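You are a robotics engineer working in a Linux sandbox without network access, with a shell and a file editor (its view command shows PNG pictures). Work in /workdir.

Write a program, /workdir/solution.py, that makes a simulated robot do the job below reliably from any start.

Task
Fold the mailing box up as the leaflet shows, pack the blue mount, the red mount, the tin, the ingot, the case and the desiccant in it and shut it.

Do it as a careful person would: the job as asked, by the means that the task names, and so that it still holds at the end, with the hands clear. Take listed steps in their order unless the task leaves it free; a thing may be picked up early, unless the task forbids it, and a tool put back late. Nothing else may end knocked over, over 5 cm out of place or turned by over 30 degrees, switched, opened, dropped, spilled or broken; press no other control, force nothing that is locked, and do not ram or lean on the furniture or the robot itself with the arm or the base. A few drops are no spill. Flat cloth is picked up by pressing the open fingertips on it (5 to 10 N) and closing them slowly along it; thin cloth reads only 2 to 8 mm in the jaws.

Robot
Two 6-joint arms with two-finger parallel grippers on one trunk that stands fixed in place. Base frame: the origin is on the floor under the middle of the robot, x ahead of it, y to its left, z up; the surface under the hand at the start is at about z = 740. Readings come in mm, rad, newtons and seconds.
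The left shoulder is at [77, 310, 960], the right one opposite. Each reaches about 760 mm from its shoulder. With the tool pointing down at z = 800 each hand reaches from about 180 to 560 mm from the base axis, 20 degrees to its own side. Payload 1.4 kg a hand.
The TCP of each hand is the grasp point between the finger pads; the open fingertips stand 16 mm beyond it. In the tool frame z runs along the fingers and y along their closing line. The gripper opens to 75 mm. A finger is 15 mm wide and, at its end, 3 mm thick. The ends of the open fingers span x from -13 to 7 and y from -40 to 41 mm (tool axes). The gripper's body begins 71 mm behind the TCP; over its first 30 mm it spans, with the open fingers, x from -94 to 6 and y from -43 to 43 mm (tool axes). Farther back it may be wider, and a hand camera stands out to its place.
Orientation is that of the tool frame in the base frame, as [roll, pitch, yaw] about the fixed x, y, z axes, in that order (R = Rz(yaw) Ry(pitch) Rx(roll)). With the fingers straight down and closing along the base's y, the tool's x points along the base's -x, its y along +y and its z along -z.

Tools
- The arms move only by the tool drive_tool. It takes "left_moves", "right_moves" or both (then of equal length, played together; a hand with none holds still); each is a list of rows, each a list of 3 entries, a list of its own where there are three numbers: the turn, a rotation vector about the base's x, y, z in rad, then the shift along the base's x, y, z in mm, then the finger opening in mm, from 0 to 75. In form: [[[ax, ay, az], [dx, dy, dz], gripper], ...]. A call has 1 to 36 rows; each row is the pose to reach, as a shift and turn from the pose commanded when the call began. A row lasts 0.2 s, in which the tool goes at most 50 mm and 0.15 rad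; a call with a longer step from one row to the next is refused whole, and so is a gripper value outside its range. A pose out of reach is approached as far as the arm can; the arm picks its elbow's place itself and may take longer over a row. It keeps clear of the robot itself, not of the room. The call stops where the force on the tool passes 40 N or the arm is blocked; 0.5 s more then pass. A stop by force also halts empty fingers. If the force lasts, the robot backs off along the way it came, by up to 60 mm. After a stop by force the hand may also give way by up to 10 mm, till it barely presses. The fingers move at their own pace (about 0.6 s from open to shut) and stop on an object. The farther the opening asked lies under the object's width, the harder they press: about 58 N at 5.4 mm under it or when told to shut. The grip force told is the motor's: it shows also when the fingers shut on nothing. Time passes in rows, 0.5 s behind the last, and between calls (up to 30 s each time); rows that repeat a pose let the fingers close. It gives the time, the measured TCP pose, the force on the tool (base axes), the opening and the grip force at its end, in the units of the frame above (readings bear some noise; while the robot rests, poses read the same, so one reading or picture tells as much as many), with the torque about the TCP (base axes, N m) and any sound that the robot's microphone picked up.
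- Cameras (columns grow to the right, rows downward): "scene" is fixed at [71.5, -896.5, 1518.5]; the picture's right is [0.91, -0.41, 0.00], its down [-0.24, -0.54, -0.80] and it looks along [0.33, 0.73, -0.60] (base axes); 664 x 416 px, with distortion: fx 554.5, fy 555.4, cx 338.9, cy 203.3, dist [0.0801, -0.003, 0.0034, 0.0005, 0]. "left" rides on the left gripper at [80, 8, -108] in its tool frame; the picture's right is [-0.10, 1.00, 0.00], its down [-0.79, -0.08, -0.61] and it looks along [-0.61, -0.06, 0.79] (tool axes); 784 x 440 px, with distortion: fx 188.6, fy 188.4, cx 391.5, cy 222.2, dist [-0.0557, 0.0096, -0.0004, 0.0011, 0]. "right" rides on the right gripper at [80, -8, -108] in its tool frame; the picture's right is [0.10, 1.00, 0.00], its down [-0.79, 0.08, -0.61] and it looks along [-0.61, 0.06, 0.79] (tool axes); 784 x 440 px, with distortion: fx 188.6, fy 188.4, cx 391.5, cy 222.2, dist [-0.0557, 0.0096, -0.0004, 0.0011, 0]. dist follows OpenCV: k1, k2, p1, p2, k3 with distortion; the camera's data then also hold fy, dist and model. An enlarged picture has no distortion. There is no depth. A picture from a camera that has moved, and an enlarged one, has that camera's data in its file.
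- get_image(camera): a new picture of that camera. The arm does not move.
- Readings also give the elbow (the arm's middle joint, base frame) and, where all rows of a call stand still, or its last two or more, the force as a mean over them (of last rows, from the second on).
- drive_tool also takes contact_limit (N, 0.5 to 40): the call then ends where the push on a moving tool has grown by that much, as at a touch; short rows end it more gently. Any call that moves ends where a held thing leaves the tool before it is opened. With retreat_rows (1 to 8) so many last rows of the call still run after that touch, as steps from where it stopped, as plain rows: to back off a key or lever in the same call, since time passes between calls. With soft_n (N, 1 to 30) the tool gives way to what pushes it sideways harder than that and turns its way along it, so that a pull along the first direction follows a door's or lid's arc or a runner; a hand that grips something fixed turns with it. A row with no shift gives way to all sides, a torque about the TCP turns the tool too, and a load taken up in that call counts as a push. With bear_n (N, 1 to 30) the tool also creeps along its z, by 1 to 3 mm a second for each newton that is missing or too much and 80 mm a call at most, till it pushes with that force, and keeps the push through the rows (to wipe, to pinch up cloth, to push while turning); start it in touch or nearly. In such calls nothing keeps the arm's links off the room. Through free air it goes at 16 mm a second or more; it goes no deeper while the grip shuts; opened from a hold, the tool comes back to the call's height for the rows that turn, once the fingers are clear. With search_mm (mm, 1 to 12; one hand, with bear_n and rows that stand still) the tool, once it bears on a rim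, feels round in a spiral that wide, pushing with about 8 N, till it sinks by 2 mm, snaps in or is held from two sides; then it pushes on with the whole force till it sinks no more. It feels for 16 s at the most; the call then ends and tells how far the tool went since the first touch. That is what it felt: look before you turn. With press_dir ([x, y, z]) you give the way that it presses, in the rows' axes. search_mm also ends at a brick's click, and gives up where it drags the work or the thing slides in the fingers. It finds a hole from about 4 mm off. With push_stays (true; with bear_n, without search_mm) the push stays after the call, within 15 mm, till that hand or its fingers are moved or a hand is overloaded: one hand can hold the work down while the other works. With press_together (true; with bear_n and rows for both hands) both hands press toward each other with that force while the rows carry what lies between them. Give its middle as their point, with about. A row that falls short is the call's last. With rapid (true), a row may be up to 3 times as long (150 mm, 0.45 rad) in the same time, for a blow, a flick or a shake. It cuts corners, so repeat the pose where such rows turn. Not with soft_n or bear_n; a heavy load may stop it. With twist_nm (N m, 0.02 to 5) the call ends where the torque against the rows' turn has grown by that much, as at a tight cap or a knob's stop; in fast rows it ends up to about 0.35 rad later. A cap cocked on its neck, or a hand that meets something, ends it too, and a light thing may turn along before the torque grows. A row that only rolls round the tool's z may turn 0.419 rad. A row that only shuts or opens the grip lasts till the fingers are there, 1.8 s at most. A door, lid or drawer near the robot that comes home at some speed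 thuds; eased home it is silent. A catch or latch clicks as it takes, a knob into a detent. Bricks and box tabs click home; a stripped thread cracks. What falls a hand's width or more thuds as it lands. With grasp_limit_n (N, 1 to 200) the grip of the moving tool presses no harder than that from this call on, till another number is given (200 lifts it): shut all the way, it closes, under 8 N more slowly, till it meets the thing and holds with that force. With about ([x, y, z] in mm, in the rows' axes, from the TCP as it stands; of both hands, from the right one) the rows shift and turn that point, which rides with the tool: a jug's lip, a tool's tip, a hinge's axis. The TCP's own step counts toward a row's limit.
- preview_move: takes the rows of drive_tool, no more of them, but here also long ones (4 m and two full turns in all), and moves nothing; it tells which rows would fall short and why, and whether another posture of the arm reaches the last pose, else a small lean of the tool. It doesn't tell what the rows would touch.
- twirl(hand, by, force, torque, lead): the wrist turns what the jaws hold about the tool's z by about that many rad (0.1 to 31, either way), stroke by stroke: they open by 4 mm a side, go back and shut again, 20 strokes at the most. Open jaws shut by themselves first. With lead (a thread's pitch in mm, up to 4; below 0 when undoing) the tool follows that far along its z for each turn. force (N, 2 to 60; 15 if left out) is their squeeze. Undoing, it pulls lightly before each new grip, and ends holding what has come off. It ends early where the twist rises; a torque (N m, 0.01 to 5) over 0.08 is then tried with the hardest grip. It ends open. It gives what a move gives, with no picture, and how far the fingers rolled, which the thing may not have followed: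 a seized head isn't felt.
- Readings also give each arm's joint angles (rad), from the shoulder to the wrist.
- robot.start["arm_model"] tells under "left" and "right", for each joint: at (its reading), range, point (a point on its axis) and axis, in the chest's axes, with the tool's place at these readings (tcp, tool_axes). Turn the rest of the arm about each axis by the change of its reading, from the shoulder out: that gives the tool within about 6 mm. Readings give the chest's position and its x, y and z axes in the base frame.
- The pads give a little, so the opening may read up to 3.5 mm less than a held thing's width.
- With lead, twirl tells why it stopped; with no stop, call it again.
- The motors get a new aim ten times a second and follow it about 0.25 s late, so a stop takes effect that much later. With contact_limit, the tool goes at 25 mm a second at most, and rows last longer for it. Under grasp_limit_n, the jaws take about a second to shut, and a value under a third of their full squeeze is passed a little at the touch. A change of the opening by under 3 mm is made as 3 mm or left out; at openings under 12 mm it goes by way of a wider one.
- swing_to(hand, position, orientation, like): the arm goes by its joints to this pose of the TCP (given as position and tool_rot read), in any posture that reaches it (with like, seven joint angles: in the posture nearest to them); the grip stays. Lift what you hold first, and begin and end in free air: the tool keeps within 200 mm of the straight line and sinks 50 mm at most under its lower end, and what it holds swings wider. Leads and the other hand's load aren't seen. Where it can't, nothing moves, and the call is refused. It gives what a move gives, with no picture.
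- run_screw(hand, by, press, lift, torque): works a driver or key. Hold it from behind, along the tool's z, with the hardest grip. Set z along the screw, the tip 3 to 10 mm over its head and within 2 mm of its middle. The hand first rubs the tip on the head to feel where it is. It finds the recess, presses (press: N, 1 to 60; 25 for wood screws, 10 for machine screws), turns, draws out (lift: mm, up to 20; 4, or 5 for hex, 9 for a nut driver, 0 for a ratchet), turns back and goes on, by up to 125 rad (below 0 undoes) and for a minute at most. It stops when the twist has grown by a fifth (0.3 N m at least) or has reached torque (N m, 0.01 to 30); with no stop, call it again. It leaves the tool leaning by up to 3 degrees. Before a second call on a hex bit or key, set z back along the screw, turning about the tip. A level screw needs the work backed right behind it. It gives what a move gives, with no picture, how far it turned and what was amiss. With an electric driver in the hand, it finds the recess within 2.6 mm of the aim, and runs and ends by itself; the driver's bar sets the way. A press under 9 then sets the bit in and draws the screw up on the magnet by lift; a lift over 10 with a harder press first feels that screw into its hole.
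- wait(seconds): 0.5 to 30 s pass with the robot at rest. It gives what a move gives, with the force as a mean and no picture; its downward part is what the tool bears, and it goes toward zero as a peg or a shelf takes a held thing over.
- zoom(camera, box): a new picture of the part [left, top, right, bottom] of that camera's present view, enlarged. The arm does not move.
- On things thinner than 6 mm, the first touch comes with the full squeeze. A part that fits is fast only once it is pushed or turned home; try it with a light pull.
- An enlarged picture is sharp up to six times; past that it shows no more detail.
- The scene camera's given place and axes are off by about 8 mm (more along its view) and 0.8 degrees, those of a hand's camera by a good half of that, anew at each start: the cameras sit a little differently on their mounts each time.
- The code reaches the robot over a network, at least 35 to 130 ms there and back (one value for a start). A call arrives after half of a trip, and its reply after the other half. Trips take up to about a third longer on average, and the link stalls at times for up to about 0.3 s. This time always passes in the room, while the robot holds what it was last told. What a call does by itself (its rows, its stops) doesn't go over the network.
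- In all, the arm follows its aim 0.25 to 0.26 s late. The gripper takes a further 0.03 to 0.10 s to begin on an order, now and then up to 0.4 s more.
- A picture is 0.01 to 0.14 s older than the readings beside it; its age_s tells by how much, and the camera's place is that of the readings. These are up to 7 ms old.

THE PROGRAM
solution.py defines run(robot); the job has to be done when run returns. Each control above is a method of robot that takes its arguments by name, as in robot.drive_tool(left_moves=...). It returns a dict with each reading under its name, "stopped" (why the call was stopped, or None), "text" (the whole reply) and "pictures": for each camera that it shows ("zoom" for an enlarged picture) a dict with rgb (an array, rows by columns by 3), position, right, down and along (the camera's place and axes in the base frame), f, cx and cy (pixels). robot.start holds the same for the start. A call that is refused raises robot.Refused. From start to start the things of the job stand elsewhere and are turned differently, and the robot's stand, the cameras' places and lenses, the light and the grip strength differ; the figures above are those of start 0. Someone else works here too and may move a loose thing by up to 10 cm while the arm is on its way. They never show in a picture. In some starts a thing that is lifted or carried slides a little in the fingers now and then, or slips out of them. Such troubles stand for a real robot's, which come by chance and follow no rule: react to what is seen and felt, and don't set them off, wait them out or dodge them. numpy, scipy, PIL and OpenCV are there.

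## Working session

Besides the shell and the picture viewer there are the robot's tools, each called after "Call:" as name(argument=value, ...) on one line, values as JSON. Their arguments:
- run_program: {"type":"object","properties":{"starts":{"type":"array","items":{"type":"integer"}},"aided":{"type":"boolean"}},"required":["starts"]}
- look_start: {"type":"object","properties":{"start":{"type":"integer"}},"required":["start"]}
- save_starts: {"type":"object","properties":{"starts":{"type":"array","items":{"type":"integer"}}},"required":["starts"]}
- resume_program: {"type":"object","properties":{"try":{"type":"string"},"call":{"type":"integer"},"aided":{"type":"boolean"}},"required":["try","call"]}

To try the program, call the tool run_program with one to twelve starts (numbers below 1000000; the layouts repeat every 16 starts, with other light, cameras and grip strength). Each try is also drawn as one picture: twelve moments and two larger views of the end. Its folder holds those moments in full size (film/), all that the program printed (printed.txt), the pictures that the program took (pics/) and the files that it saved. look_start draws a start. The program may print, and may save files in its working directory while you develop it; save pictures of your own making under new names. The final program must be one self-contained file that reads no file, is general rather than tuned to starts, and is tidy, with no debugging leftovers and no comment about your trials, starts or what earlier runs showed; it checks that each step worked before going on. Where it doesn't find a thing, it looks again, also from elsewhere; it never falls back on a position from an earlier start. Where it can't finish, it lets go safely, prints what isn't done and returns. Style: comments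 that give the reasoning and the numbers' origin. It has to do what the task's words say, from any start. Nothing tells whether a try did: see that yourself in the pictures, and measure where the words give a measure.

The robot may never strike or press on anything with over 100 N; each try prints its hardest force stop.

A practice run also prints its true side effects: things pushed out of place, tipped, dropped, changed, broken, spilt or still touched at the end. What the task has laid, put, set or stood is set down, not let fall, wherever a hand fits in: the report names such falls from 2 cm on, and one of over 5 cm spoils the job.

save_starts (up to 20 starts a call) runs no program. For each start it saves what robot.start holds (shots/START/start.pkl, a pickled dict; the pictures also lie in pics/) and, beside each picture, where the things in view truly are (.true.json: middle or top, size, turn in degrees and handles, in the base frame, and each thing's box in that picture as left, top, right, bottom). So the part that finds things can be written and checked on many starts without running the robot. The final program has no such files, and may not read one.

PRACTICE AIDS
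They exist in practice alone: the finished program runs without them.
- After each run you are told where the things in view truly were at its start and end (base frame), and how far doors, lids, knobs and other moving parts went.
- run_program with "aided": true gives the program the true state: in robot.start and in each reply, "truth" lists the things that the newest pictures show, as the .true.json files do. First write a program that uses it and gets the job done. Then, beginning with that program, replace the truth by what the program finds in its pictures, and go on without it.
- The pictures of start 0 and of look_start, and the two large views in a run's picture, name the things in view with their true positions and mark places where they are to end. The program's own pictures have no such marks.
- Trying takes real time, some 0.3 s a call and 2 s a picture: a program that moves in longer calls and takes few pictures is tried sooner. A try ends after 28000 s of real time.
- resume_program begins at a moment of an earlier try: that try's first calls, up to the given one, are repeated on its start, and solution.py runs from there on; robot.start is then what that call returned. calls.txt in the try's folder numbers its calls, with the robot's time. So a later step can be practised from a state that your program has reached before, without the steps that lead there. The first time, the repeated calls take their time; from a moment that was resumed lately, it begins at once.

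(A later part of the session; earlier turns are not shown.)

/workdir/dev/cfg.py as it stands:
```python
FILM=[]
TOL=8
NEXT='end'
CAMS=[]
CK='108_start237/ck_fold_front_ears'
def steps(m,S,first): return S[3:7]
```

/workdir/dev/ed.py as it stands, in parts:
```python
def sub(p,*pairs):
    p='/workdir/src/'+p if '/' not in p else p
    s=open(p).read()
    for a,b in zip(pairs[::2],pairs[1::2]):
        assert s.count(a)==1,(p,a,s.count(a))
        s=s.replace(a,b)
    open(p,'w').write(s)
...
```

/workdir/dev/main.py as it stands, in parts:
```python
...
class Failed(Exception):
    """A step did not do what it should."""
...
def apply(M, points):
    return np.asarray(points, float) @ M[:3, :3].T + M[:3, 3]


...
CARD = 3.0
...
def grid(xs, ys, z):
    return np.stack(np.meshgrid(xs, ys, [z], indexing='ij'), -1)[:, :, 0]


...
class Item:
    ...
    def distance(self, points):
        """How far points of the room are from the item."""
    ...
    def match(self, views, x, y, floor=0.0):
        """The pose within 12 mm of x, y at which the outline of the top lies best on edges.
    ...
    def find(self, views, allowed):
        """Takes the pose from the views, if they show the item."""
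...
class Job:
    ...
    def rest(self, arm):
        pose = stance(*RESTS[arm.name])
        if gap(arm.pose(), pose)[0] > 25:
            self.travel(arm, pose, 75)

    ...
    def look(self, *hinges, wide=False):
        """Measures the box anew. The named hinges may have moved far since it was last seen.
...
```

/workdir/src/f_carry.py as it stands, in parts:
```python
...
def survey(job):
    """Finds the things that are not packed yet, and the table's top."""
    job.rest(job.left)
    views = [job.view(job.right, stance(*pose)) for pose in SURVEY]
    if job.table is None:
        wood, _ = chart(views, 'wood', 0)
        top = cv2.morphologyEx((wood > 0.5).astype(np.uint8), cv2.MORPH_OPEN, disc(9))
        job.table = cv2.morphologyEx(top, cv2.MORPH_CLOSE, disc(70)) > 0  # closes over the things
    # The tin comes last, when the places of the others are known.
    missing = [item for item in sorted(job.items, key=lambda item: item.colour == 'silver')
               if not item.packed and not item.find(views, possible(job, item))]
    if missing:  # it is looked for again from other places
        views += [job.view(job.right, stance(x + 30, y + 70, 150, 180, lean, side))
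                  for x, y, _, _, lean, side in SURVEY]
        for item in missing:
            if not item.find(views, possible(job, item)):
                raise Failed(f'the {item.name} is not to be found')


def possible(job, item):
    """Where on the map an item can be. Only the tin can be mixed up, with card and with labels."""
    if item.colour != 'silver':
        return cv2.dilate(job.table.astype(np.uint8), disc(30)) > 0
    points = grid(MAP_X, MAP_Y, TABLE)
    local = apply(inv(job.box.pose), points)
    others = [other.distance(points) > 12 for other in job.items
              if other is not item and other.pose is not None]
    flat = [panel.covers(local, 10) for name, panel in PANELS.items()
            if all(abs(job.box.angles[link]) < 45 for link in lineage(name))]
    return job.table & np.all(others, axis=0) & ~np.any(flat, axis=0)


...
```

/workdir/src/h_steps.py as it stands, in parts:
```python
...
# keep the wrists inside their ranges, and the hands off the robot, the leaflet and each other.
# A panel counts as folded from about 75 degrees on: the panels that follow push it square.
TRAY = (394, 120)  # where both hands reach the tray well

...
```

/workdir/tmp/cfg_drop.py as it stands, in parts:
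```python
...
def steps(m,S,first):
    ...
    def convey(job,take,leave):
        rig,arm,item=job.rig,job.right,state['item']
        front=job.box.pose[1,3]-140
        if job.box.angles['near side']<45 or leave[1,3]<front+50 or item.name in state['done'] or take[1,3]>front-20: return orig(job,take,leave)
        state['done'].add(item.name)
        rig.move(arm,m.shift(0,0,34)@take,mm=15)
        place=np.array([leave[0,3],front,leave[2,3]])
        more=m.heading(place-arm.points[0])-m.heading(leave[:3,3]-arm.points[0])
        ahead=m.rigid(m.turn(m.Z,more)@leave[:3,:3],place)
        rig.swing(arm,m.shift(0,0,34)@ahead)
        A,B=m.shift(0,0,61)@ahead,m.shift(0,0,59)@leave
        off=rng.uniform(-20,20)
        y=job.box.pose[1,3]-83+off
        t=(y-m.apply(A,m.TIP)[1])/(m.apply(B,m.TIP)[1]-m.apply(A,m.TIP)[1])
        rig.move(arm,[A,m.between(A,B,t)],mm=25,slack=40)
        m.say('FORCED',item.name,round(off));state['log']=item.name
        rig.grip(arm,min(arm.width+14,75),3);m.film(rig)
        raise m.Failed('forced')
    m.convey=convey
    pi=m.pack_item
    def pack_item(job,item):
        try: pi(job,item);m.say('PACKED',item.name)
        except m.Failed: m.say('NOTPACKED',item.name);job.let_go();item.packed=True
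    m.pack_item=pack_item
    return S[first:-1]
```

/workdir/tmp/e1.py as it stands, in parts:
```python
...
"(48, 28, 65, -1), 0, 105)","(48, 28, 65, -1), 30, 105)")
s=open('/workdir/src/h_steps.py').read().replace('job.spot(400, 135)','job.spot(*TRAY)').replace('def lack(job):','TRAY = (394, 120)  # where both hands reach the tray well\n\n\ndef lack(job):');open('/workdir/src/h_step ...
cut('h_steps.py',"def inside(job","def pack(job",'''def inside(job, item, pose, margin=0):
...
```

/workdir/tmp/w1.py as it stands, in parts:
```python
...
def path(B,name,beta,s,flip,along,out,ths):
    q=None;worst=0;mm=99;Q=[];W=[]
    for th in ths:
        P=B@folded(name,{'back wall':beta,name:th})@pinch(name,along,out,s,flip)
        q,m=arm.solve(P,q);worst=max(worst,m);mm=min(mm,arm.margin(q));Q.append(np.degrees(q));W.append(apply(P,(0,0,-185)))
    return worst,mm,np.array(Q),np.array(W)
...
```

```bash
cd /workdir && python3 - <<'EOF'
import sys; sys.path.insert(0,'dev')
from ed import sub
sub('src/f_carry.py',
"""            if not item.find(views, possible(job, item)):
                raise Failed(f'the {item.name} is not to be found')
""",
"""            if not item.find(views, possible(job, item)):
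                find_in_tray(job, item)


def find_in_tray(job, item):
    \"\"\"Searches the tray's floor for the outline of a thing that has slipped out over it.\"\"\"
    views = job.look()
    job.rest(job.left)
    places = apply(job.box.pose, grid(range(-60, 61, 24), range(-48, 49, 24), CARD)).reshape(-1, 3)
    finds = [item.match(views, x, y, CARD) for x, y, _ in places
             if all(other.distance(np.array([x, y, 0])) > 10 for other in job.items if other.packed)]
    pose, quality = max(finds, key=lambda find: find[1], default=(None, 0))
    if quality < 0.55:  # the shadows in a bare tray make up to 0.47
        raise Failed(f'the {item.name} is not to be found')
    item.pose = pose
""")
sub('src/h_steps.py',
"""# A panel counts as folded from about 75 degrees on: the panels that follow push it square.
""",
"""# A panel counts as folded from about 75 degrees on: the panels that follow push it square. A side
# needs 83: leaning out, it lifts its ear by 0.6 mm a degree, and the front wall jams on that.
""")
EOF
python3 dev/build.py; sed -e 's/off=rng.uniform(-20,20)/off=rng.uniform(45,110)/' -e 's/^        rig.move(arm,\[A,m.between(A,B,t)\]/        t=min(t,1);rig.move(arm,[A,m.between(A,B,t)]/' -e 's/return S\[first:-1\]/return S[first:]/' tmp/cfg_drop.py > dev/cfg.py; grep -n "uniform\|min(t\|return S" dev/cfg.py
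```

```text
36:        off=rng.uniform(45,110)
39:        t=min(t,1);rig.move(arm,[A,m.between(A,B,t)],mm=25,slack=40)
49:    return S[first:]
```

Call:
run_program(starts=[248,249,250,251,252], aided=true)

```text
start 248: the program ran to its end; ended at 1836 s after 1130 calls; force stops 1, the hardest at 40 N; side effects: rt case was dropped, not set down; blue mount was let fall 4 cm into its place; red mount was let fall 5 cm into its place; ingot was let fall 5 cm into its place; case was let fall 6 cm into its place; picture: runs/110_start248/film.png
truly, at the start (base frame, mm): mailing box middle [442.0, 260.0, 741.0], turned 6.0 degrees; blue mount middle [461.0, -214.0, 749.0], turned -122.0 degrees; mailing box inside top [442.0, 261.0, 743.0], turned 6.0 degrees; red mount middle [297.0, -22.0, 749.0], turned 44.0 degrees; tin middle [362.0, -301.0, 750.0], turned 99.0 degrees; ingot middle [477.0, 10.0, 748.0], turned -9.0 degrees; case middle [476.0, -122.0, 749.0], turned 105.0 degrees; desiccant middle [613.0, -97.0, 751.0], turned -170.0 degrees; mailing box left front ear middle [334.0, 135.0, 741.0], turned to -0.0 degrees (shut 90.0, open 0.0); mailing box wall top middle [456.0, 122.0, 741.0], turned to -0.0 degrees (shut 90.0, open 0.0); mailing box inner wall middle [459.0, 95.0, 741.0], turned to 0.0 degrees (shut 90.0, open 0.0); mailing box front wall middle [453.0, 149.0, 741.0], turned to -0.0 degrees (shut 90.0, open 0.0); mailing box left side middle [322.0, 247.0, 741.0], turned to 0.0 degrees (shut 90.0, open 0.0); mailing box right front ear middle [573.0, 160.0, 741.0], turned to -0.0 degrees (shut 90.0, open 0.0); mailing box left back ear middle [311.0, 357.0, 741.0], turned to 0.0 degrees (shut 90.0, open 0.0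); mailing box back wall middle [431.0, 370.0, 741.0], turned to -0.0 degrees (shut 90.0, open 0.0)
truly, at the end (base frame, mm): mailing box inside top [420.0, 45.0, 743.0], turned 2.0 degrees; mailing box back wall middle [418.0, 131.0, 766.0], turned to 87.5 degrees (shut 90.0, open 0.0); leaflet middle [740.0, 248.0, 873.0], turned -83.0 degrees; mailing box right side middle [517.0, 46.0, 766.0], turned to 89.5 degrees (shut 90.0, open 0.0); mailing box lid middle [420.0, 51.0, 787.0], turned to 94.3 degrees (shut 90.0, open 0.0); mailing box wall top middle [423.0, -40.0, 790.0], turned to 80.7 degrees (shut 90.0, open 0.0); mailing box left lid wing middle [328.0, 45.0, 768.0], turned to 88.3 degrees (shut 90.0, open 0.0); mailing box front wall middle [423.0, -43.0, 766.0], turned to 89.5 degrees (shut 90.0, open 0.0); mailing box left side middle [324.0, 41.0, 766.0], turned to 90.8 degrees (shut 90.0, open 0.0); mailing box inner wall middle [423.0, -36.0, 767.0], turned to 98.8 degrees (shut 90.0, open 0.0)
truly, parts that move: mailing box left front ear turns from 90 (shut) to 0 (open) degrees: -0 at the start, -21.4 to 146 on the way, 89.6 at the end; mailing box wall top turns from 90 (shut) to 0 (open) degrees: -0 at the start, -0.1 to 98.1 on the way, 80.7 at the end; mailing box inner wall turns from 90 (shut) to 0 (open) degrees: 0 at the start, 0 to 111 on the way, 98.8 at the end; mailing box front wall turns from 90 (shut) to 0 (open) degrees: -0 at the start, -0.7 to 90.9 on the way, 89.5 at the end; mailing box left side turns from 90 (shut) to 0 (open) degrees: 0 at the start, 0 to 145.4 on the way, 90.8 at the end; mailing box right front ear turns from 90 (shut) to 0 (open) degrees: -0 at the start, -25.9 to 145.6 on the way, 89.6 at the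 end; mailing box left back ear turns from 90 (shut) to 0 (open) degrees: 0 at the start, -21.7 to 143.7 on the way, 89.5 at the end; mailing box back wall turns from 90 (shut) to 0 (open) degrees: -0 at the start, -2 to 90.5 on the way, 87.5 at the end

start 249: the program ran to its end; ended at 2162 s after 1303 calls; force stops 0; side effects: rt blue was dropped, not set down; rt case was dropped, not set down; blue mount was let fall 5 cm into its place; red mount was let fall 4 cm into its place; case was let fall 6 cm into its place; desiccant was let fall 5 cm into its place; picture: runs/110_start249/film.png
truly, at the start (base frame, mm): mailing box middle [374.0, 107.0, 741.0], turned 7.0 degrees; blue mount middle [214.0, -107.0, 749.0], turned -132.0 degrees; mailing box inside top [374.0, 108.0, 743.0], turned 7.0 degrees; red mount middle [280.0, -233.0, 749.0], turned -51.0 degrees; tin middle [244.0, -393.0, 750.0], turned -86.0 degrees; ingot middle [357.0, -252.0, 748.0], turned -137.0 degrees; case middle [380.0, -375.0, 749.0], turned 18.0 degrees; desiccant middle [428.0, -287.0, 751.0], turned 56.0 degrees; mailing box left front ear middle [269.0, -20.0, 741.0], turned to -0.0 degrees (shut 90.0, open 0.0); mailing box wall top middle [391.0, -30.0, 741.0], turned to -0.0 degrees (shut 90.0, open 0.0); mailing box front wall middle [388.0, -3.0, 741.0], turned to -0.0 degrees (shut 90.0, open 0.0); mailing box inner wall middle [395.0, -57.0, 741.0], turned to 0.0 degrees (shut 90.0, open 0.0); mailing box left side middle [255.0, 92.0, 741.0], turned to 0.0 degrees (shut 90.0, open 0.0); mailing box left back ear middle [241.0, 201.0, 741.0], turned to 0.0 degrees (shut 90.0, open 0.0); mailing box right front ear middle [508.0,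 10.0, 741.0], turned to -0.0 degrees (shut 90.0, open 0.0); mailing box back wall middle [360.0, 217.0, 741.0], turned to -0.0 degrees (shut 90.0, open 0.0)
truly, at the end (base frame, mm): mailing box inside top [392.0, 48.0, 743.0], turned 1.0 degrees; mailing box back wall middle [391.0, 133.0, 766.0], turned to 87.5 degrees (shut 90.0, open 0.0); mailing box right side middle [488.0, 47.0, 766.0], turned to 89.6 degrees (shut 90.0, open 0.0); mailing box lid middle [392.0, 53.0, 786.0], turned to 94.8 degrees (shut 90.0, open 0.0); leaflet middle [699.0, 48.0, 873.0], turned -97.0 degrees; mailing box wall top middle [392.0, -38.0, 790.0], turned to 80.2 degrees (shut 90.0, open 0.0); mailing box left lid wing middle [299.0, 50.0, 767.0], turned to 88.4 degrees (shut 90.0, open 0.0); mailing box left side middle [295.0, 45.0, 766.0], turned to 90.2 degrees (shut 90.0, open 0.0); mailing box front wall middle [392.0, -41.0, 766.0], turned to 89.5 degrees (shut 90.0, open 0.0); mailing box inner wall middle [392.0, -34.0, 767.0], turned to 98.8 degrees (shut 90.0, open 0.0)
truly, parts that move: mailing box left front ear turns from 90 (shut) to 0 (open) degrees: -0 at the start, -19.9 to 145.9 on the way, 89.6 at the end; mailing box wall top turns from 90 (shut) to 0 (open) degrees: -0 at the start, -0.1 to 97.7 on the way, 80.2 at the end; mailing box front wall turns from 90 (shut) to 0 (open) degrees: -0 at the start, -2.6 to 91.3 on the way, 89.5 at the end; mailing box inner wall turns from 90 (shut) to 0 (open) degrees: 0 at the start, -0.1 to 110.6 on the way, 98.8 at the end; mailing box left side turns from 90 (shut) to 0 (open) degrees: 0 at the start, 0 to 144.9 on the way, 90.2 at the end; mailing box left back ear turns from 90 (shut) to 0 (open) degrees: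 0 at the start, -20.2 to 144.6 on the way, 89.4 at the end; mailing box right front ear turns from 90 (shut) to 0 (open) degrees: -0 at the start, -27.1 to 142.8 on the way, 89.6 at the end; mailing box back wall turns from 90 (shut) to 0 (open) degrees: -0 at the start, -2 to 90.5 on the way, 87.5 at the end

start 250: the program ran to its end; ended at 2088 s after 1233 calls; force stops 1, the hardest at 40 N; side effects: rt case was dropped, not set down; rt desiccant was dropped, not set down; red mount was let fall 4 cm into its place; case was let fall 6 cm into its place; desiccant was let fall 6 cm into its place; picture: runs/110_start250/film.png
truly, at the start (base frame, mm): mailing box middle [409.0, 154.0, 741.0], turned 24.0 degrees; blue mount middle [444.0, -116.0, 749.0], turned 18.0 degrees; mailing box inside top [409.0, 156.0, 743.0], turned 24.0 degrees; red mount middle [315.0, -355.0, 749.0], turned -22.0 degrees; tin middle [296.0, -197.0, 750.0], turned 80.0 degrees; ingot middle [332.0, -82.0, 748.0], turned 98.0 degrees; case middle [462.0, -216.0, 749.0], turned 92.0 degrees; desiccant middle [605.0, -147.0, 751.0], turned -162.0 degrees; mailing box left side middle [300.0, 104.0, 741.0], turned to 0.0 degrees (shut 90.0, open 0.0); mailing box left front ear middle [346.0, 2.0, 741.0], turned to -0.0 degrees (shut 90.0, open 0.0); mailing box left back ear middle [254.0, 205.0, 741.0], turned to 0.0 degrees (shut 90.0, open 0.0); mailing box front wall middle [455.0, 53.0, 741.0], turned to -0.0 degrees (shut 90.0, open 0.0); mailing box back wall middle [364.0, 255.0, 741.0], turned to -0.0 degrees (shut 90.0, open 0.0); mailing box wall top middle [467.0, 28.0, 741.0], turned to -0.0 degrees (shut 90.0, open 0.0); mailing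 box inner wall middle [478.0, 4.0, 741.0], turned to -0.0 degrees (shut 90.0, open 0.0); mailing box right side middle [519.0, 204.0, 741.0], turned to 0.0 degrees (shut 90.0, open 0.0)
truly, at the end (base frame, mm): mailing box inside top [416.0, 52.0, 743.0], turned 1.0 degrees; mailing box back wall middle [414.0, 137.0, 766.0], turned to 87.5 degrees (shut 90.0, open 0.0); mailing box right side middle [513.0, 52.0, 766.0], turned to 89.5 degrees (shut 90.0, open 0.0); mailing box lid middle [416.0, 57.0, 787.0], turned to 94.3 degrees (shut 90.0, open 0.0); leaflet middle [781.0, 135.0, 873.0], turned -93.0 degrees; mailing box wall top middle [418.0, -34.0, 790.0], turned to 80.9 degrees (shut 90.0, open 0.0); mailing box left lid wing middle [323.0, 52.0, 768.0], turned to 87.8 degrees (shut 90.0, open 0.0); mailing box left side middle [320.0, 48.0, 766.0], turned to 89.9 degrees (shut 90.0, open 0.0); mailing box front wall middle [418.0, -37.0, 766.0], turned to 89.5 degrees (shut 90.0, open 0.0); mailing box inner wall middle [418.0, -30.0, 767.0], turned to 98.3 degrees (shut 90.0, open 0.0)
truly, parts that move: mailing box left side turns from 90 (shut) to 0 (open) degrees: 0 at the start, 0 to 144.4 on the way, 89.9 at the end; mailing box left front ear turns from 90 (shut) to 0 (open) degrees: -0 at the start, -23 to 146.3 on the way, 89.6 at the end; mailing box left back ear turns from 90 (shut) to 0 (open) degrees: 0 at the start, -23 to 143.8 on the way, 89.4 at the end; mailing box front wall turns from 90 (shut) to 0 (open) degrees: -0 at the start, -1.4 to 90.8 on the way, 89.5 at the end; mailing box back wall turns from 90 (shut) to 0 (open) degrees: -0 at the start, -2 to 90.5 on the way, 87.5 at the end; mailing box wall top turns from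 90 (shut) to 0 (open) degrees: -0 at the start, -0.1 to 98.2 on the way, 80.9 at the end; mailing box inner wall turns from 90 (shut) to 0 (open) degrees: -0 at the start, -0 to 109.8 on the way, 98.3 at the end; mailing box right side turns from 90 (shut) to 0 (open) degrees: 0 at the start, 0 to 147.4 on the way, 89.5 at the end

start 251: the program ran to its end; ended at 2090 s after 1290 calls; force stops 0; side effects: rt red was dropped, not set down; rt ingot was dropped, not set down; rt case was dropped, not set down; rt desiccant was dropped, not set down; red mount was let fall 6 cm into its place; ingot was let fall 5 cm into its place; picture: runs/110_start251/film.png
truly, at the start (base frame, mm): mailing box middle [486.0, 104.0, 741.0], turned 12.0 degrees; blue mount middle [295.0, -129.0, 749.0], turned -10.0 degrees; mailing box inside top [486.0, 105.0, 743.0], turned 12.0 degrees; red mount middle [545.0, -189.0, 749.0], turned 103.0 degrees; tin middle [363.0, -283.0, 750.0], turned -66.0 degrees; ingot middle [513.0, -272.0, 748.0], turned -11.0 degrees; case middle [608.0, -185.0, 749.0], turned 81.0 degrees; desiccant middle [448.0, -367.0, 751.0], turned 138.0 degrees; mailing box left side middle [368.0, 78.0, 741.0], turned to 0.0 degrees (shut 90.0, open 0.0); mailing box left front ear middle [393.0, -32.0, 741.0], turned to -0.0 degrees (shut 90.0, open 0.0); mailing box left back ear middle [345.0, 185.0, 741.0], turned to 0.0 degrees (shut 90.0, open 0.0); mailing box front wall middle [510.0, -4.0, 741.0], turned to -0.0 degrees (shut 90.0, open 0.0); mailing box wall top middle [516.0, -31.0, 741.0], turned to -0.0 degrees (shut 90.0, open 0.0); mailing box back wall middle [462.0, 212.0, 741.0], turned to -0.0 degrees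 (shut 90.0, open 0.0); mailing box inner wall middle [522.0, -57.0, 741.0], turned to 0.0 degrees (shut 90.0, open 0.0); mailing box left lid wing middle [331.0, 294.0, 741.0], turned to 0.0 degrees (shut 90.0, open 0.0)
truly, at the end (base frame, mm): mailing box inside top [398.0, 54.0, 743.0], turned 1.0 degrees; mailing box back wall middle [397.0, 140.0, 766.0], turned to 87.5 degrees (shut 90.0, open 0.0); mailing box right side middle [495.0, 53.0, 766.0], turned to 89.6 degrees (shut 90.0, open 0.0); mailing box lid middle [398.0, 59.0, 787.0], turned to 94.3 degrees (shut 90.0, open 0.0); leaflet middle [757.0, 117.0, 873.0], turned -88.0 degrees; mailing box wall top middle [400.0, -32.0, 790.0], turned to 81.8 degrees (shut 90.0, open 0.0); mailing box left lid wing middle [306.0, 55.0, 768.0], turned to 87.9 degrees (shut 90.0, open 0.0); mailing box left side middle [302.0, 50.0, 766.0], turned to 90.0 degrees (shut 90.0, open 0.0); mailing box front wall middle [400.0, -35.0, 766.0], turned to 89.5 degrees (shut 90.0, open 0.0); mailing box inner wall middle [400.0, -28.0, 767.0], turned to 97.4 degrees (shut 90.0, open 0.0)
truly, parts that move: mailing box left side turns from 90 (shut) to 0 (open) degrees: 0 at the start, 0 to 146.2 on the way, 90 at the end; mailing box left front ear turns from 90 (shut) to 0 (open) degrees: -0 at the start, -23.4 to 146.2 on the way, 89.6 at the end; mailing box left back ear turns from 90 (shut) to 0 (open) degrees: 0 at the start, -23.7 to 144.1 on the way, 89.4 at the end; mailing box front wall turns from 90 (shut) to 0 (open) degrees: -0 at the start, -0.6 to 90.8 on the way, 89.5 at the end; mailing box wall top turns from 90 (shut) to 0 (open) degrees: -0 at the start, -0.1 to 97.9 on the way, 81.8 at the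 end; mailing box back wall turns from 90 (shut) to 0 (open) degrees: -0 at the start, -2 to 90.5 on the way, 87.5 at the end; mailing box inner wall turns from 90 (shut) to 0 (open) degrees: 0 at the start, 0 to 109.1 on the way, 97.4 at the end; mailing box left lid wing turns from 90 (shut) to 0 (open) degrees: 0 at the start, 0 to 150.7 on the way, 87.9 at the end

start 252: the program ran to its end; ended at 2284 s after 1410 calls; force stops 1, the hardest at 40 N; side effects: rt tin was dropped, not set down; rt ingot was dropped, not set down; rt case was dropped, not set down; blue mount was let fall 4 cm into its place; tin was let fall 6 cm into its place; ingot was let fall 5 cm into its place; picture: runs/110_start252/film.png
truly, at the start (base frame, mm): mailing box middle [432.0, 135.0, 741.0], turned 17.0 degrees; blue mount middle [581.0, -169.0, 749.0], turned 29.0 degrees; mailing box inside top [431.0, 137.0, 743.0], turned 17.0 degrees; red mount middle [322.0, -202.0, 749.0], turned 149.0 degrees; tin middle [419.0, -319.0, 750.0], turned -147.0 degrees; ingot middle [485.0, -208.0, 748.0], turned 170.0 degrees; case middle [534.0, -319.0, 749.0], turned 172.0 degrees; desiccant middle [457.0, -111.0, 751.0], turned -152.0 degrees; mailing box left side middle [316.0, 101.0, 741.0], turned to 0.0 degrees (shut 90.0, open 0.0); mailing box left front ear middle [348.0, -7.0, 741.0], turned to -0.0 degrees (shut 90.0, open 0.0); mailing box left back ear middle [285.0, 207.0, 741.0], turned to 0.0 degrees (shut 90.0, open 0.0); mailing box front wall middle [463.0, 29.0, 741.0], turned to -0.0 degrees (shut 90.0, open 0.0); mailing box wall top middle [471.0, 3.0, 741.0], turned to -0.0 degrees (shut 90.0, open 0.0); mailing box inner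 wall middle [479.0, -23.0, 741.0], turned to 0.0 degrees (shut 90.0, open 0.0); mailing box back wall middle [400.0, 242.0, 741.0], turned to -0.0 degrees (shut 90.0, open 0.0); mailing box left lid wing middle [263.0, 314.0, 741.0], turned to 0.0 degrees (shut 90.0, open 0.0)
truly, at the end (base frame, mm): mailing box inside top [420.0, 53.0, 743.0], turned 2.0 degrees; mailing box back wall middle [417.0, 139.0, 766.0], turned to 87.5 degrees (shut 90.0, open 0.0); mailing box right side middle [516.0, 54.0, 766.0], turned to 89.6 degrees (shut 90.0, open 0.0); mailing box lid middle [420.0, 58.0, 786.0], turned to 94.7 degrees (shut 90.0, open 0.0); leaflet middle [751.0, 132.0, 873.0], turned -83.0 degrees; mailing box wall top middle [422.0, -32.0, 790.0], turned to 81.1 degrees (shut 90.0, open 0.0); mailing box left lid wing middle [327.0, 53.0, 768.0], turned to 87.8 degrees (shut 90.0, open 0.0); mailing box left side middle [323.0, 48.0, 766.0], turned to 89.9 degrees (shut 90.0, open 0.0); mailing box front wall middle [423.0, -36.0, 766.0], turned to 89.5 degrees (shut 90.0, open 0.0); mailing box inner wall middle [422.0, -29.0, 767.0], turned to 98.0 degrees (shut 90.0, open 0.0)
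truly, parts that move: mailing box left side turns from 90 (shut) to 0 (open) degrees: 0 at the start, 0 to 145.5 on the way, 89.9 at the end; mailing box left front ear turns from 90 (shut) to 0 (open) degrees: -0 at the start, -21.3 to 145.8 on the way, 89.6 at the end; mailing box left back ear turns from 90 (shut) to 0 (open) degrees: 0 at the start, -21.7 to 142.4 on the way, 89.4 at the end; mailing box front wall turns from 90 (shut) to 0 (open) degrees: -0 at the start, -1 to 90.8 on the way, 89.5 at the end; mailing box wall top turns from 90 (shut) to 0 (open) degrees: -0 at the start, -0.1 to 97.9 on the way, 81.1 at the end; mailing box inner wall turns from 90 (shut) to 0 (open) degrees: 0 at the start, 0 to 110.8 on the way, 98 at the end; mailing box back wall turns from 90 (shut) to 0 (open) degrees: -0 at the start, -1.8 to 90.5 on the way, 87.5 at the end; mailing box left lid wing turns from 90 (shut) to 0 (open) degrees: 0 at the start, 0 to 150.8 on the way, 87.8 at the end
```

```bash
cd /workdir && ls runs | tail -15 && for d in runs/110_start*; do echo == $d; grep -E "FORCED|DROPPED|PACKED|TRANSFER|PLACED|RAISE" $d/log.txt | cut -c1-160 | tail -30; done
```

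```text
107_start229
107_start230
107_start231
108_start236
108_start237
108_start240
108_start241
108_start243
108_start245
109_start237
110_start248
110_start249
110_start250
110_start251
110_start252
== runs/110_start248
[878 1453s] PLACED tin [7. 7.] 0.38
[878 1453s] PLACED tin [12.  8.] 0.31
[878 1453s] PLACED tin [ 12. -12.] 0.28
[878 1453s] PLACED tin [-12.   6.] 0.34
[878 1453s] PLACED tin [0. 9.] 0.39
[878 1453s] PLACED tin [  1. -12.] 0.33
[878 1453s] PLACED tin [1. 0.] 0.35
[878 1453s] DROPPED tin uvz [-58.7 -40.   13. ] {'size': [48.0, 48.0, 20.0], 'yaw': 63.0, 'tilt': 0, 'foot_top_z': [743.0, 763.0]}
[894 1481s] TRANSFER tin True [346.7  86.  743. ]
[902 1493s] PLACED tin [-1.  0.] 0.79
[902 1493s] PACKED tin
[914 1513s] FORCED ingot 95
[916 1515s] RAISE forced transfer:1367 g:59 transfer:13 pack_item:1978
[919 1518s] TRANSFER ingot False [ 511. -153.  740.]
[938 1541s] DROPPED ingot uvz [ 46.3 -37.8  11. ] {'size': [50.0, 28.0, 17.0], 'yaw': -90.0, 'tilt': 0, 'foot_top_z': [743.0, 760.0]}
[953 1562s] TRANSFER ingot True [ 448. -135.  740.]
[970 1584s] TRANSFER ingot True [456.   17.2 743. ]
[978 1597s] PLACED ingot [-4. -4.] 0.7
[978 1597s] PACKED ingot
[990 1618s] FORCED case 95
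[992 1620s] RAISE forced transfer:1367 g:59 transfer:13 pack_item:1978
[995 1623s] TRANSFER case False [ 460. -299.  740.]
[1014 1646s] DROPPED case uvz [  1.5 -30.   12. ] {'size': [56.0, 36.0, 19.0], 'yaw': 89.0, 'tilt': 0, 'foot_top_z': [743.0, 762.0]}
[1029 1668s] TRANSFER case True [ 403. -135.  740.]
[1046 1691s] TRANSFER case True [404.1  18.6 743. ]
[1054 1702s] PLACED case [ 1. -2.] 0.87
[1054 1702s] PACKED case
[1071 1731s] TRANSFER desiccant True [354.7  13.5 743. ]
[1079 1741s] PLACED desiccant [2. 1.] 0.96
[1079 1741s] PACKED desiccant
== runs/110_start249
[1073 1814s] TRANSFER case False [ 398. -367.  740.]
[1130 1887s] PLACED case [5. 3.] 0.24
[1130 1887s] PLACED case [ -5. -12.] 0.23
[1130 1887s] PLACED case [-12.  10.] 0.23
[1130 1887s] PLACED case [4. 5.] 0.39
[1130 1887s] PLACED case [12. -3.] 0.41
[1130 1887s] PLACED case [12. 10.] 0.4
[1130 1887s] PLACED case [12. 12.] 0.51
[1130 1887s] PLACED case [12. -3.] 0.69
[1130 1887s] PLACED case [  6. -12.] 0.46
[1130 1887s] PLACED case [-8. 12.] 0.63
[1130 1887s] PLACED case [-7. -3.] 0.88
[1130 1887s] PLACED case [ -1. -12.] 0.5
[1130 1887s] DROPPED case uvz [  3. -30.  12.] {'size': [56.0, 36.0, 19.0], 'yaw': 92.0, 'tilt': 0, 'foot_top_z': [743.0, 762.0]}
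[1146 1913s] TRANSFER case True [405.9  23.1 743. ]
[1154 1925s] PLACED case [-1. -4.] 0.9
[1154 1925s] PACKED case
[1166 1946s] FORCED desiccant 104
[1168 1948s] RAISE forced transfer:1367 g:59 transfer:13 pack_item:1978
[1171 1951s] TRANSFER desiccant False [ 445. -279.  740.]
[1228 2025s] PLACED desiccant [12. 12.] 0.74
[1228 2025s] PLACED desiccant [12. -9.] 0.95
[1228 2025s] PLACED desiccant [2. 0.] 0.28
[1228 2025s] PLACED desiccant [-12.  12.] 0.77
[1228 2025s] PLACED desiccant [-12.  -9.] 0.95
[1228 2025s] PLACED desiccant [12. -9.] 0.36
[1228 2025s] DROPPED desiccant uvz [-49. -36.  14.] {'size': [38.0, 38.0, 22.0], 'yaw': 57.0, 'tilt': 0, 'foot_top_z': [743.0, 765.0]}
[1244 2052s] TRANSFER desiccant True [354.9  17.8 743. ]
[1252 2064s] PLACED desiccant [ 1. -2.] 0.96
[1252 2064s] PACKED desiccant
== runs/110_start250
[916 1580s] PLACED tin [  3. -12.] 0.36
[916 1580s] PLACED tin [0. 0.] 0.3
[916 1580s] DROPPED tin uvz [-48.7 -40.2  13. ] {'size': [48.0, 48.0, 20.0], 'yaw': -2.0, 'tilt': 0, 'foot_top_z': [743.0, 763.0]}
[931 1607s] TRANSFER tin True [ 358. -165.  740.]
[942 1623s] TRANSFER tin False [ 361. -164.  740.]
[977 1675s] TRANSFER tin True [353.8  86.7 743. ]
[985 1687s] PLACED tin [ 2. -3.] 0.73
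[985 1687s] PACKED tin
[997 1714s] FORCED ingot 60
[999 1715s] RAISE forced transfer:1367 g:59 transfer:13 pack_item:1978
[1002 1719s] TRANSFER ingot False [ 430. -315.  740.]
[1022 1749s] DROPPED ingot uvz [ 54.4 -34.   11. ] {'size': [50.0, 28.0, 17.0], 'yaw': -89.0, 'tilt': 0, 'foot_top_z': [743.0, 760.0]}
[1038 1771s] TRANSFER ingot True [459.4  20.6 743. ]
[1046 1783s] PLACED ingot [-2. -7.] 0.79
[1046 1783s] PACKED ingot
[1058 1804s] FORCED case 47
[1060 1806s] RAISE forced transfer:1367 g:59 transfer:13 pack_item:1978
[1063 1809s] TRANSFER case False [ 450. -215.  740.]
[1082 1834s] DROPPED case uvz [  8.3 -42.2  12. ] {'size': [56.0, 36.0, 19.0], 'yaw': 90.0, 'tilt': 0, 'foot_top_z': [743.0, 762.0]}
[1097 1857s] TRANSFER case True [ 412. -132.  740.]
[1114 1885s] TRANSFER case True [410.4  21.6 743. ]
[1122 1896s] PLACED case [-1. -1.] 0.86
[1122 1896s] PACKED case
[1134 1921s] FORCED desiccant 99
[1136 1922s] RAISE forced transfer:1367 g:59 transfer:13 pack_item:1978
[1139 1926s] TRANSFER desiccant False [ 598. -145.  740.]
[1158 1950s] DROPPED desiccant uvz [-49.6 -32.1  14. ] {'size': [38.0, 38.0, 22.0], 'yaw': 169.0, 'tilt': 0, 'foot_top_z': [743.0, 765.0]}
[1174 1977s] TRANSFER desiccant True [357.7  16.7 743. ]
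[1182 1988s] PLACED desiccant [ 1. -1.] 0.95
[1182 1988s] PACKED desiccant
== runs/110_start251
[1003 1644s] PLACED ingot [ 12. -12.] 0.3
[1003 1644s] PLACED ingot [12.  4.] 0.31
[1003 1644s] PLACED ingot [12.  8.] 0.52
[1003 1644s] PLACED ingot [12. -5.] 0.75
[1003 1644s] PLACED ingot [  4. -12.] 0.4
[1003 1644s] PLACED ingot [-9.  8.] 0.53
[1003 1644s] PLACED ingot [-11.  -5.] 0.76
[1003 1644s] PLACED ingot [  3. -12.] 0.43
[1003 1644s] DROPPED ingot uvz [ 51.5 -31.9  11. ] {'size': [50.0, 28.0, 17.0], 'yaw': 92.0, 'tilt': 0, 'foot_top_z': [743.0, 760.0]}
[1018 1671s] TRANSFER ingot True [ 415. -135.  740.]
[1044 1704s] TRANSFER ingot False [ 408. -138.  740.]
[1079 1756s] TRANSFER ingot True [457.2  17.  743. ]
[1087 1770s] PLACED ingot [-6.  0.] 0.75
[1087 1770s] PACKED ingot
[1103 1796s] TRANSFER case True [ 493. -222.  740.]
[1115 1814s] FORCED case 84
[1117 1816s] RAISE forced transfer:1367 g:59 transfer:13 pack_item:1978
[1120 1819s] TRANSFER case False [ 490. -222.  740.]
[1139 1843s] DROPPED case uvz [  1.5 -30.   12. ] {'size': [56.0, 36.0, 19.0], 'yaw': 92.0, 'tilt': 0, 'foot_top_z': [743.0, 762.0]}
[1154 1864s] TRANSFER case True [ 406. -132.  740.]
[1171 1892s] TRANSFER case True [404.9  19.4 743. ]
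[1179 1904s] PLACED case [-1. -3.] 0.85
[1179 1904s] PACKED case
[1191 1925s] FORCED desiccant 61
[1193 1926s] RAISE forced transfer:1367 g:59 transfer:13 pack_item:1978
[1196 1930s] TRANSFER desiccant False [ 449. -371.  740.]
[1215 1954s] DROPPED desiccant uvz [-48.6 -35.2  14. ] {'size': [38.0, 38.0, 22.0], 'yaw': 154.0, 'tilt': 0, 'foot_top_z': [743.0, 765.0]}
[1231 1982s] TRANSFER desiccant True [354.7  13.7 743. ]
[1239 1993s] PLACED desiccant [ 2. -2.] 0.93
[1239 1993s] PACKED desiccant
== runs/110_start252
[1152 1890s] PACKED ingot
[1164 1916s] FORCED case 74
[1166 1918s] RAISE forced transfer:1367 g:59 transfer:13 pack_item:1978
[1169 1921s] TRANSFER case False [ 517. -320.  740.]
[1226 1994s] PLACED case [6. 5.] 0.2
[1226 1994s] PLACED case [ -4. -10.] 0.21
[1226 1994s] PLACED case [-12.  11.] 0.22
[1226 1994s] PLACED case [3. 7.] 0.38
[1226 1994s] PLACED case [12. -4.] 0.4
[1226 1994s] PLACED case [12.  7.] 0.4
[1226 1994s] PLACED case [12. 12.] 0.49
[1226 1994s] PLACED case [12. -4.] 0.66
[1226 1994s] PLACED case [-9. 10.] 0.42
[1226 1994s] PLACED case [-8. 12.] 0.58
[1226 1994s] PLACED case [-8. -5.] 0.84
[1226 1994s] PLACED case [  3. -12.] 0.45
[1226 1994s] DROPPED case uvz [  3.9 -32.2  12. ] {'size': [56.0, 36.0, 19.0], 'yaw': 91.0, 'tilt': 0, 'foot_top_z': [743.0, 762.0]}
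[1241 2018s] TRANSFER case True [ 469. -138.  740.]
[1251 2031s] RAISE row 3 (right hand): the held thing left the tool; the commanded pose is now the measured one play:318 move:360 convey:1307 convey:28
[1254 2035s] TRANSFER case False [ 466. -140.  740.]
[1290 2084s] TRANSFER case True [407.6  20.9 743. ]
[1299 2096s] PLACED case [ 1. -2.] 0.81
[1299 2096s] PACKED case
[1311 2117s] FORCED desiccant 81
[1313 2119s] RAISE forced transfer:1367 g:59 transfer:13 pack_item:1978
[1316 2122s] TRANSFER desiccant False [ 381. -155.  740.]
[1335 2146s] DROPPED desiccant uvz [-47.2 -33.4  14. ] {'size': [38.0, 38.0, 22.0], 'yaw': 173.0, 'tilt': 0, 'foot_top_z': [743.0, 765.0]}
[1351 2174s] TRANSFER desiccant True [356.8  15.2 743. ]
[1359 2185s] PLACED desiccant [ 3. -1.] 0.9
[1359 2185s] PACKED desiccant
```

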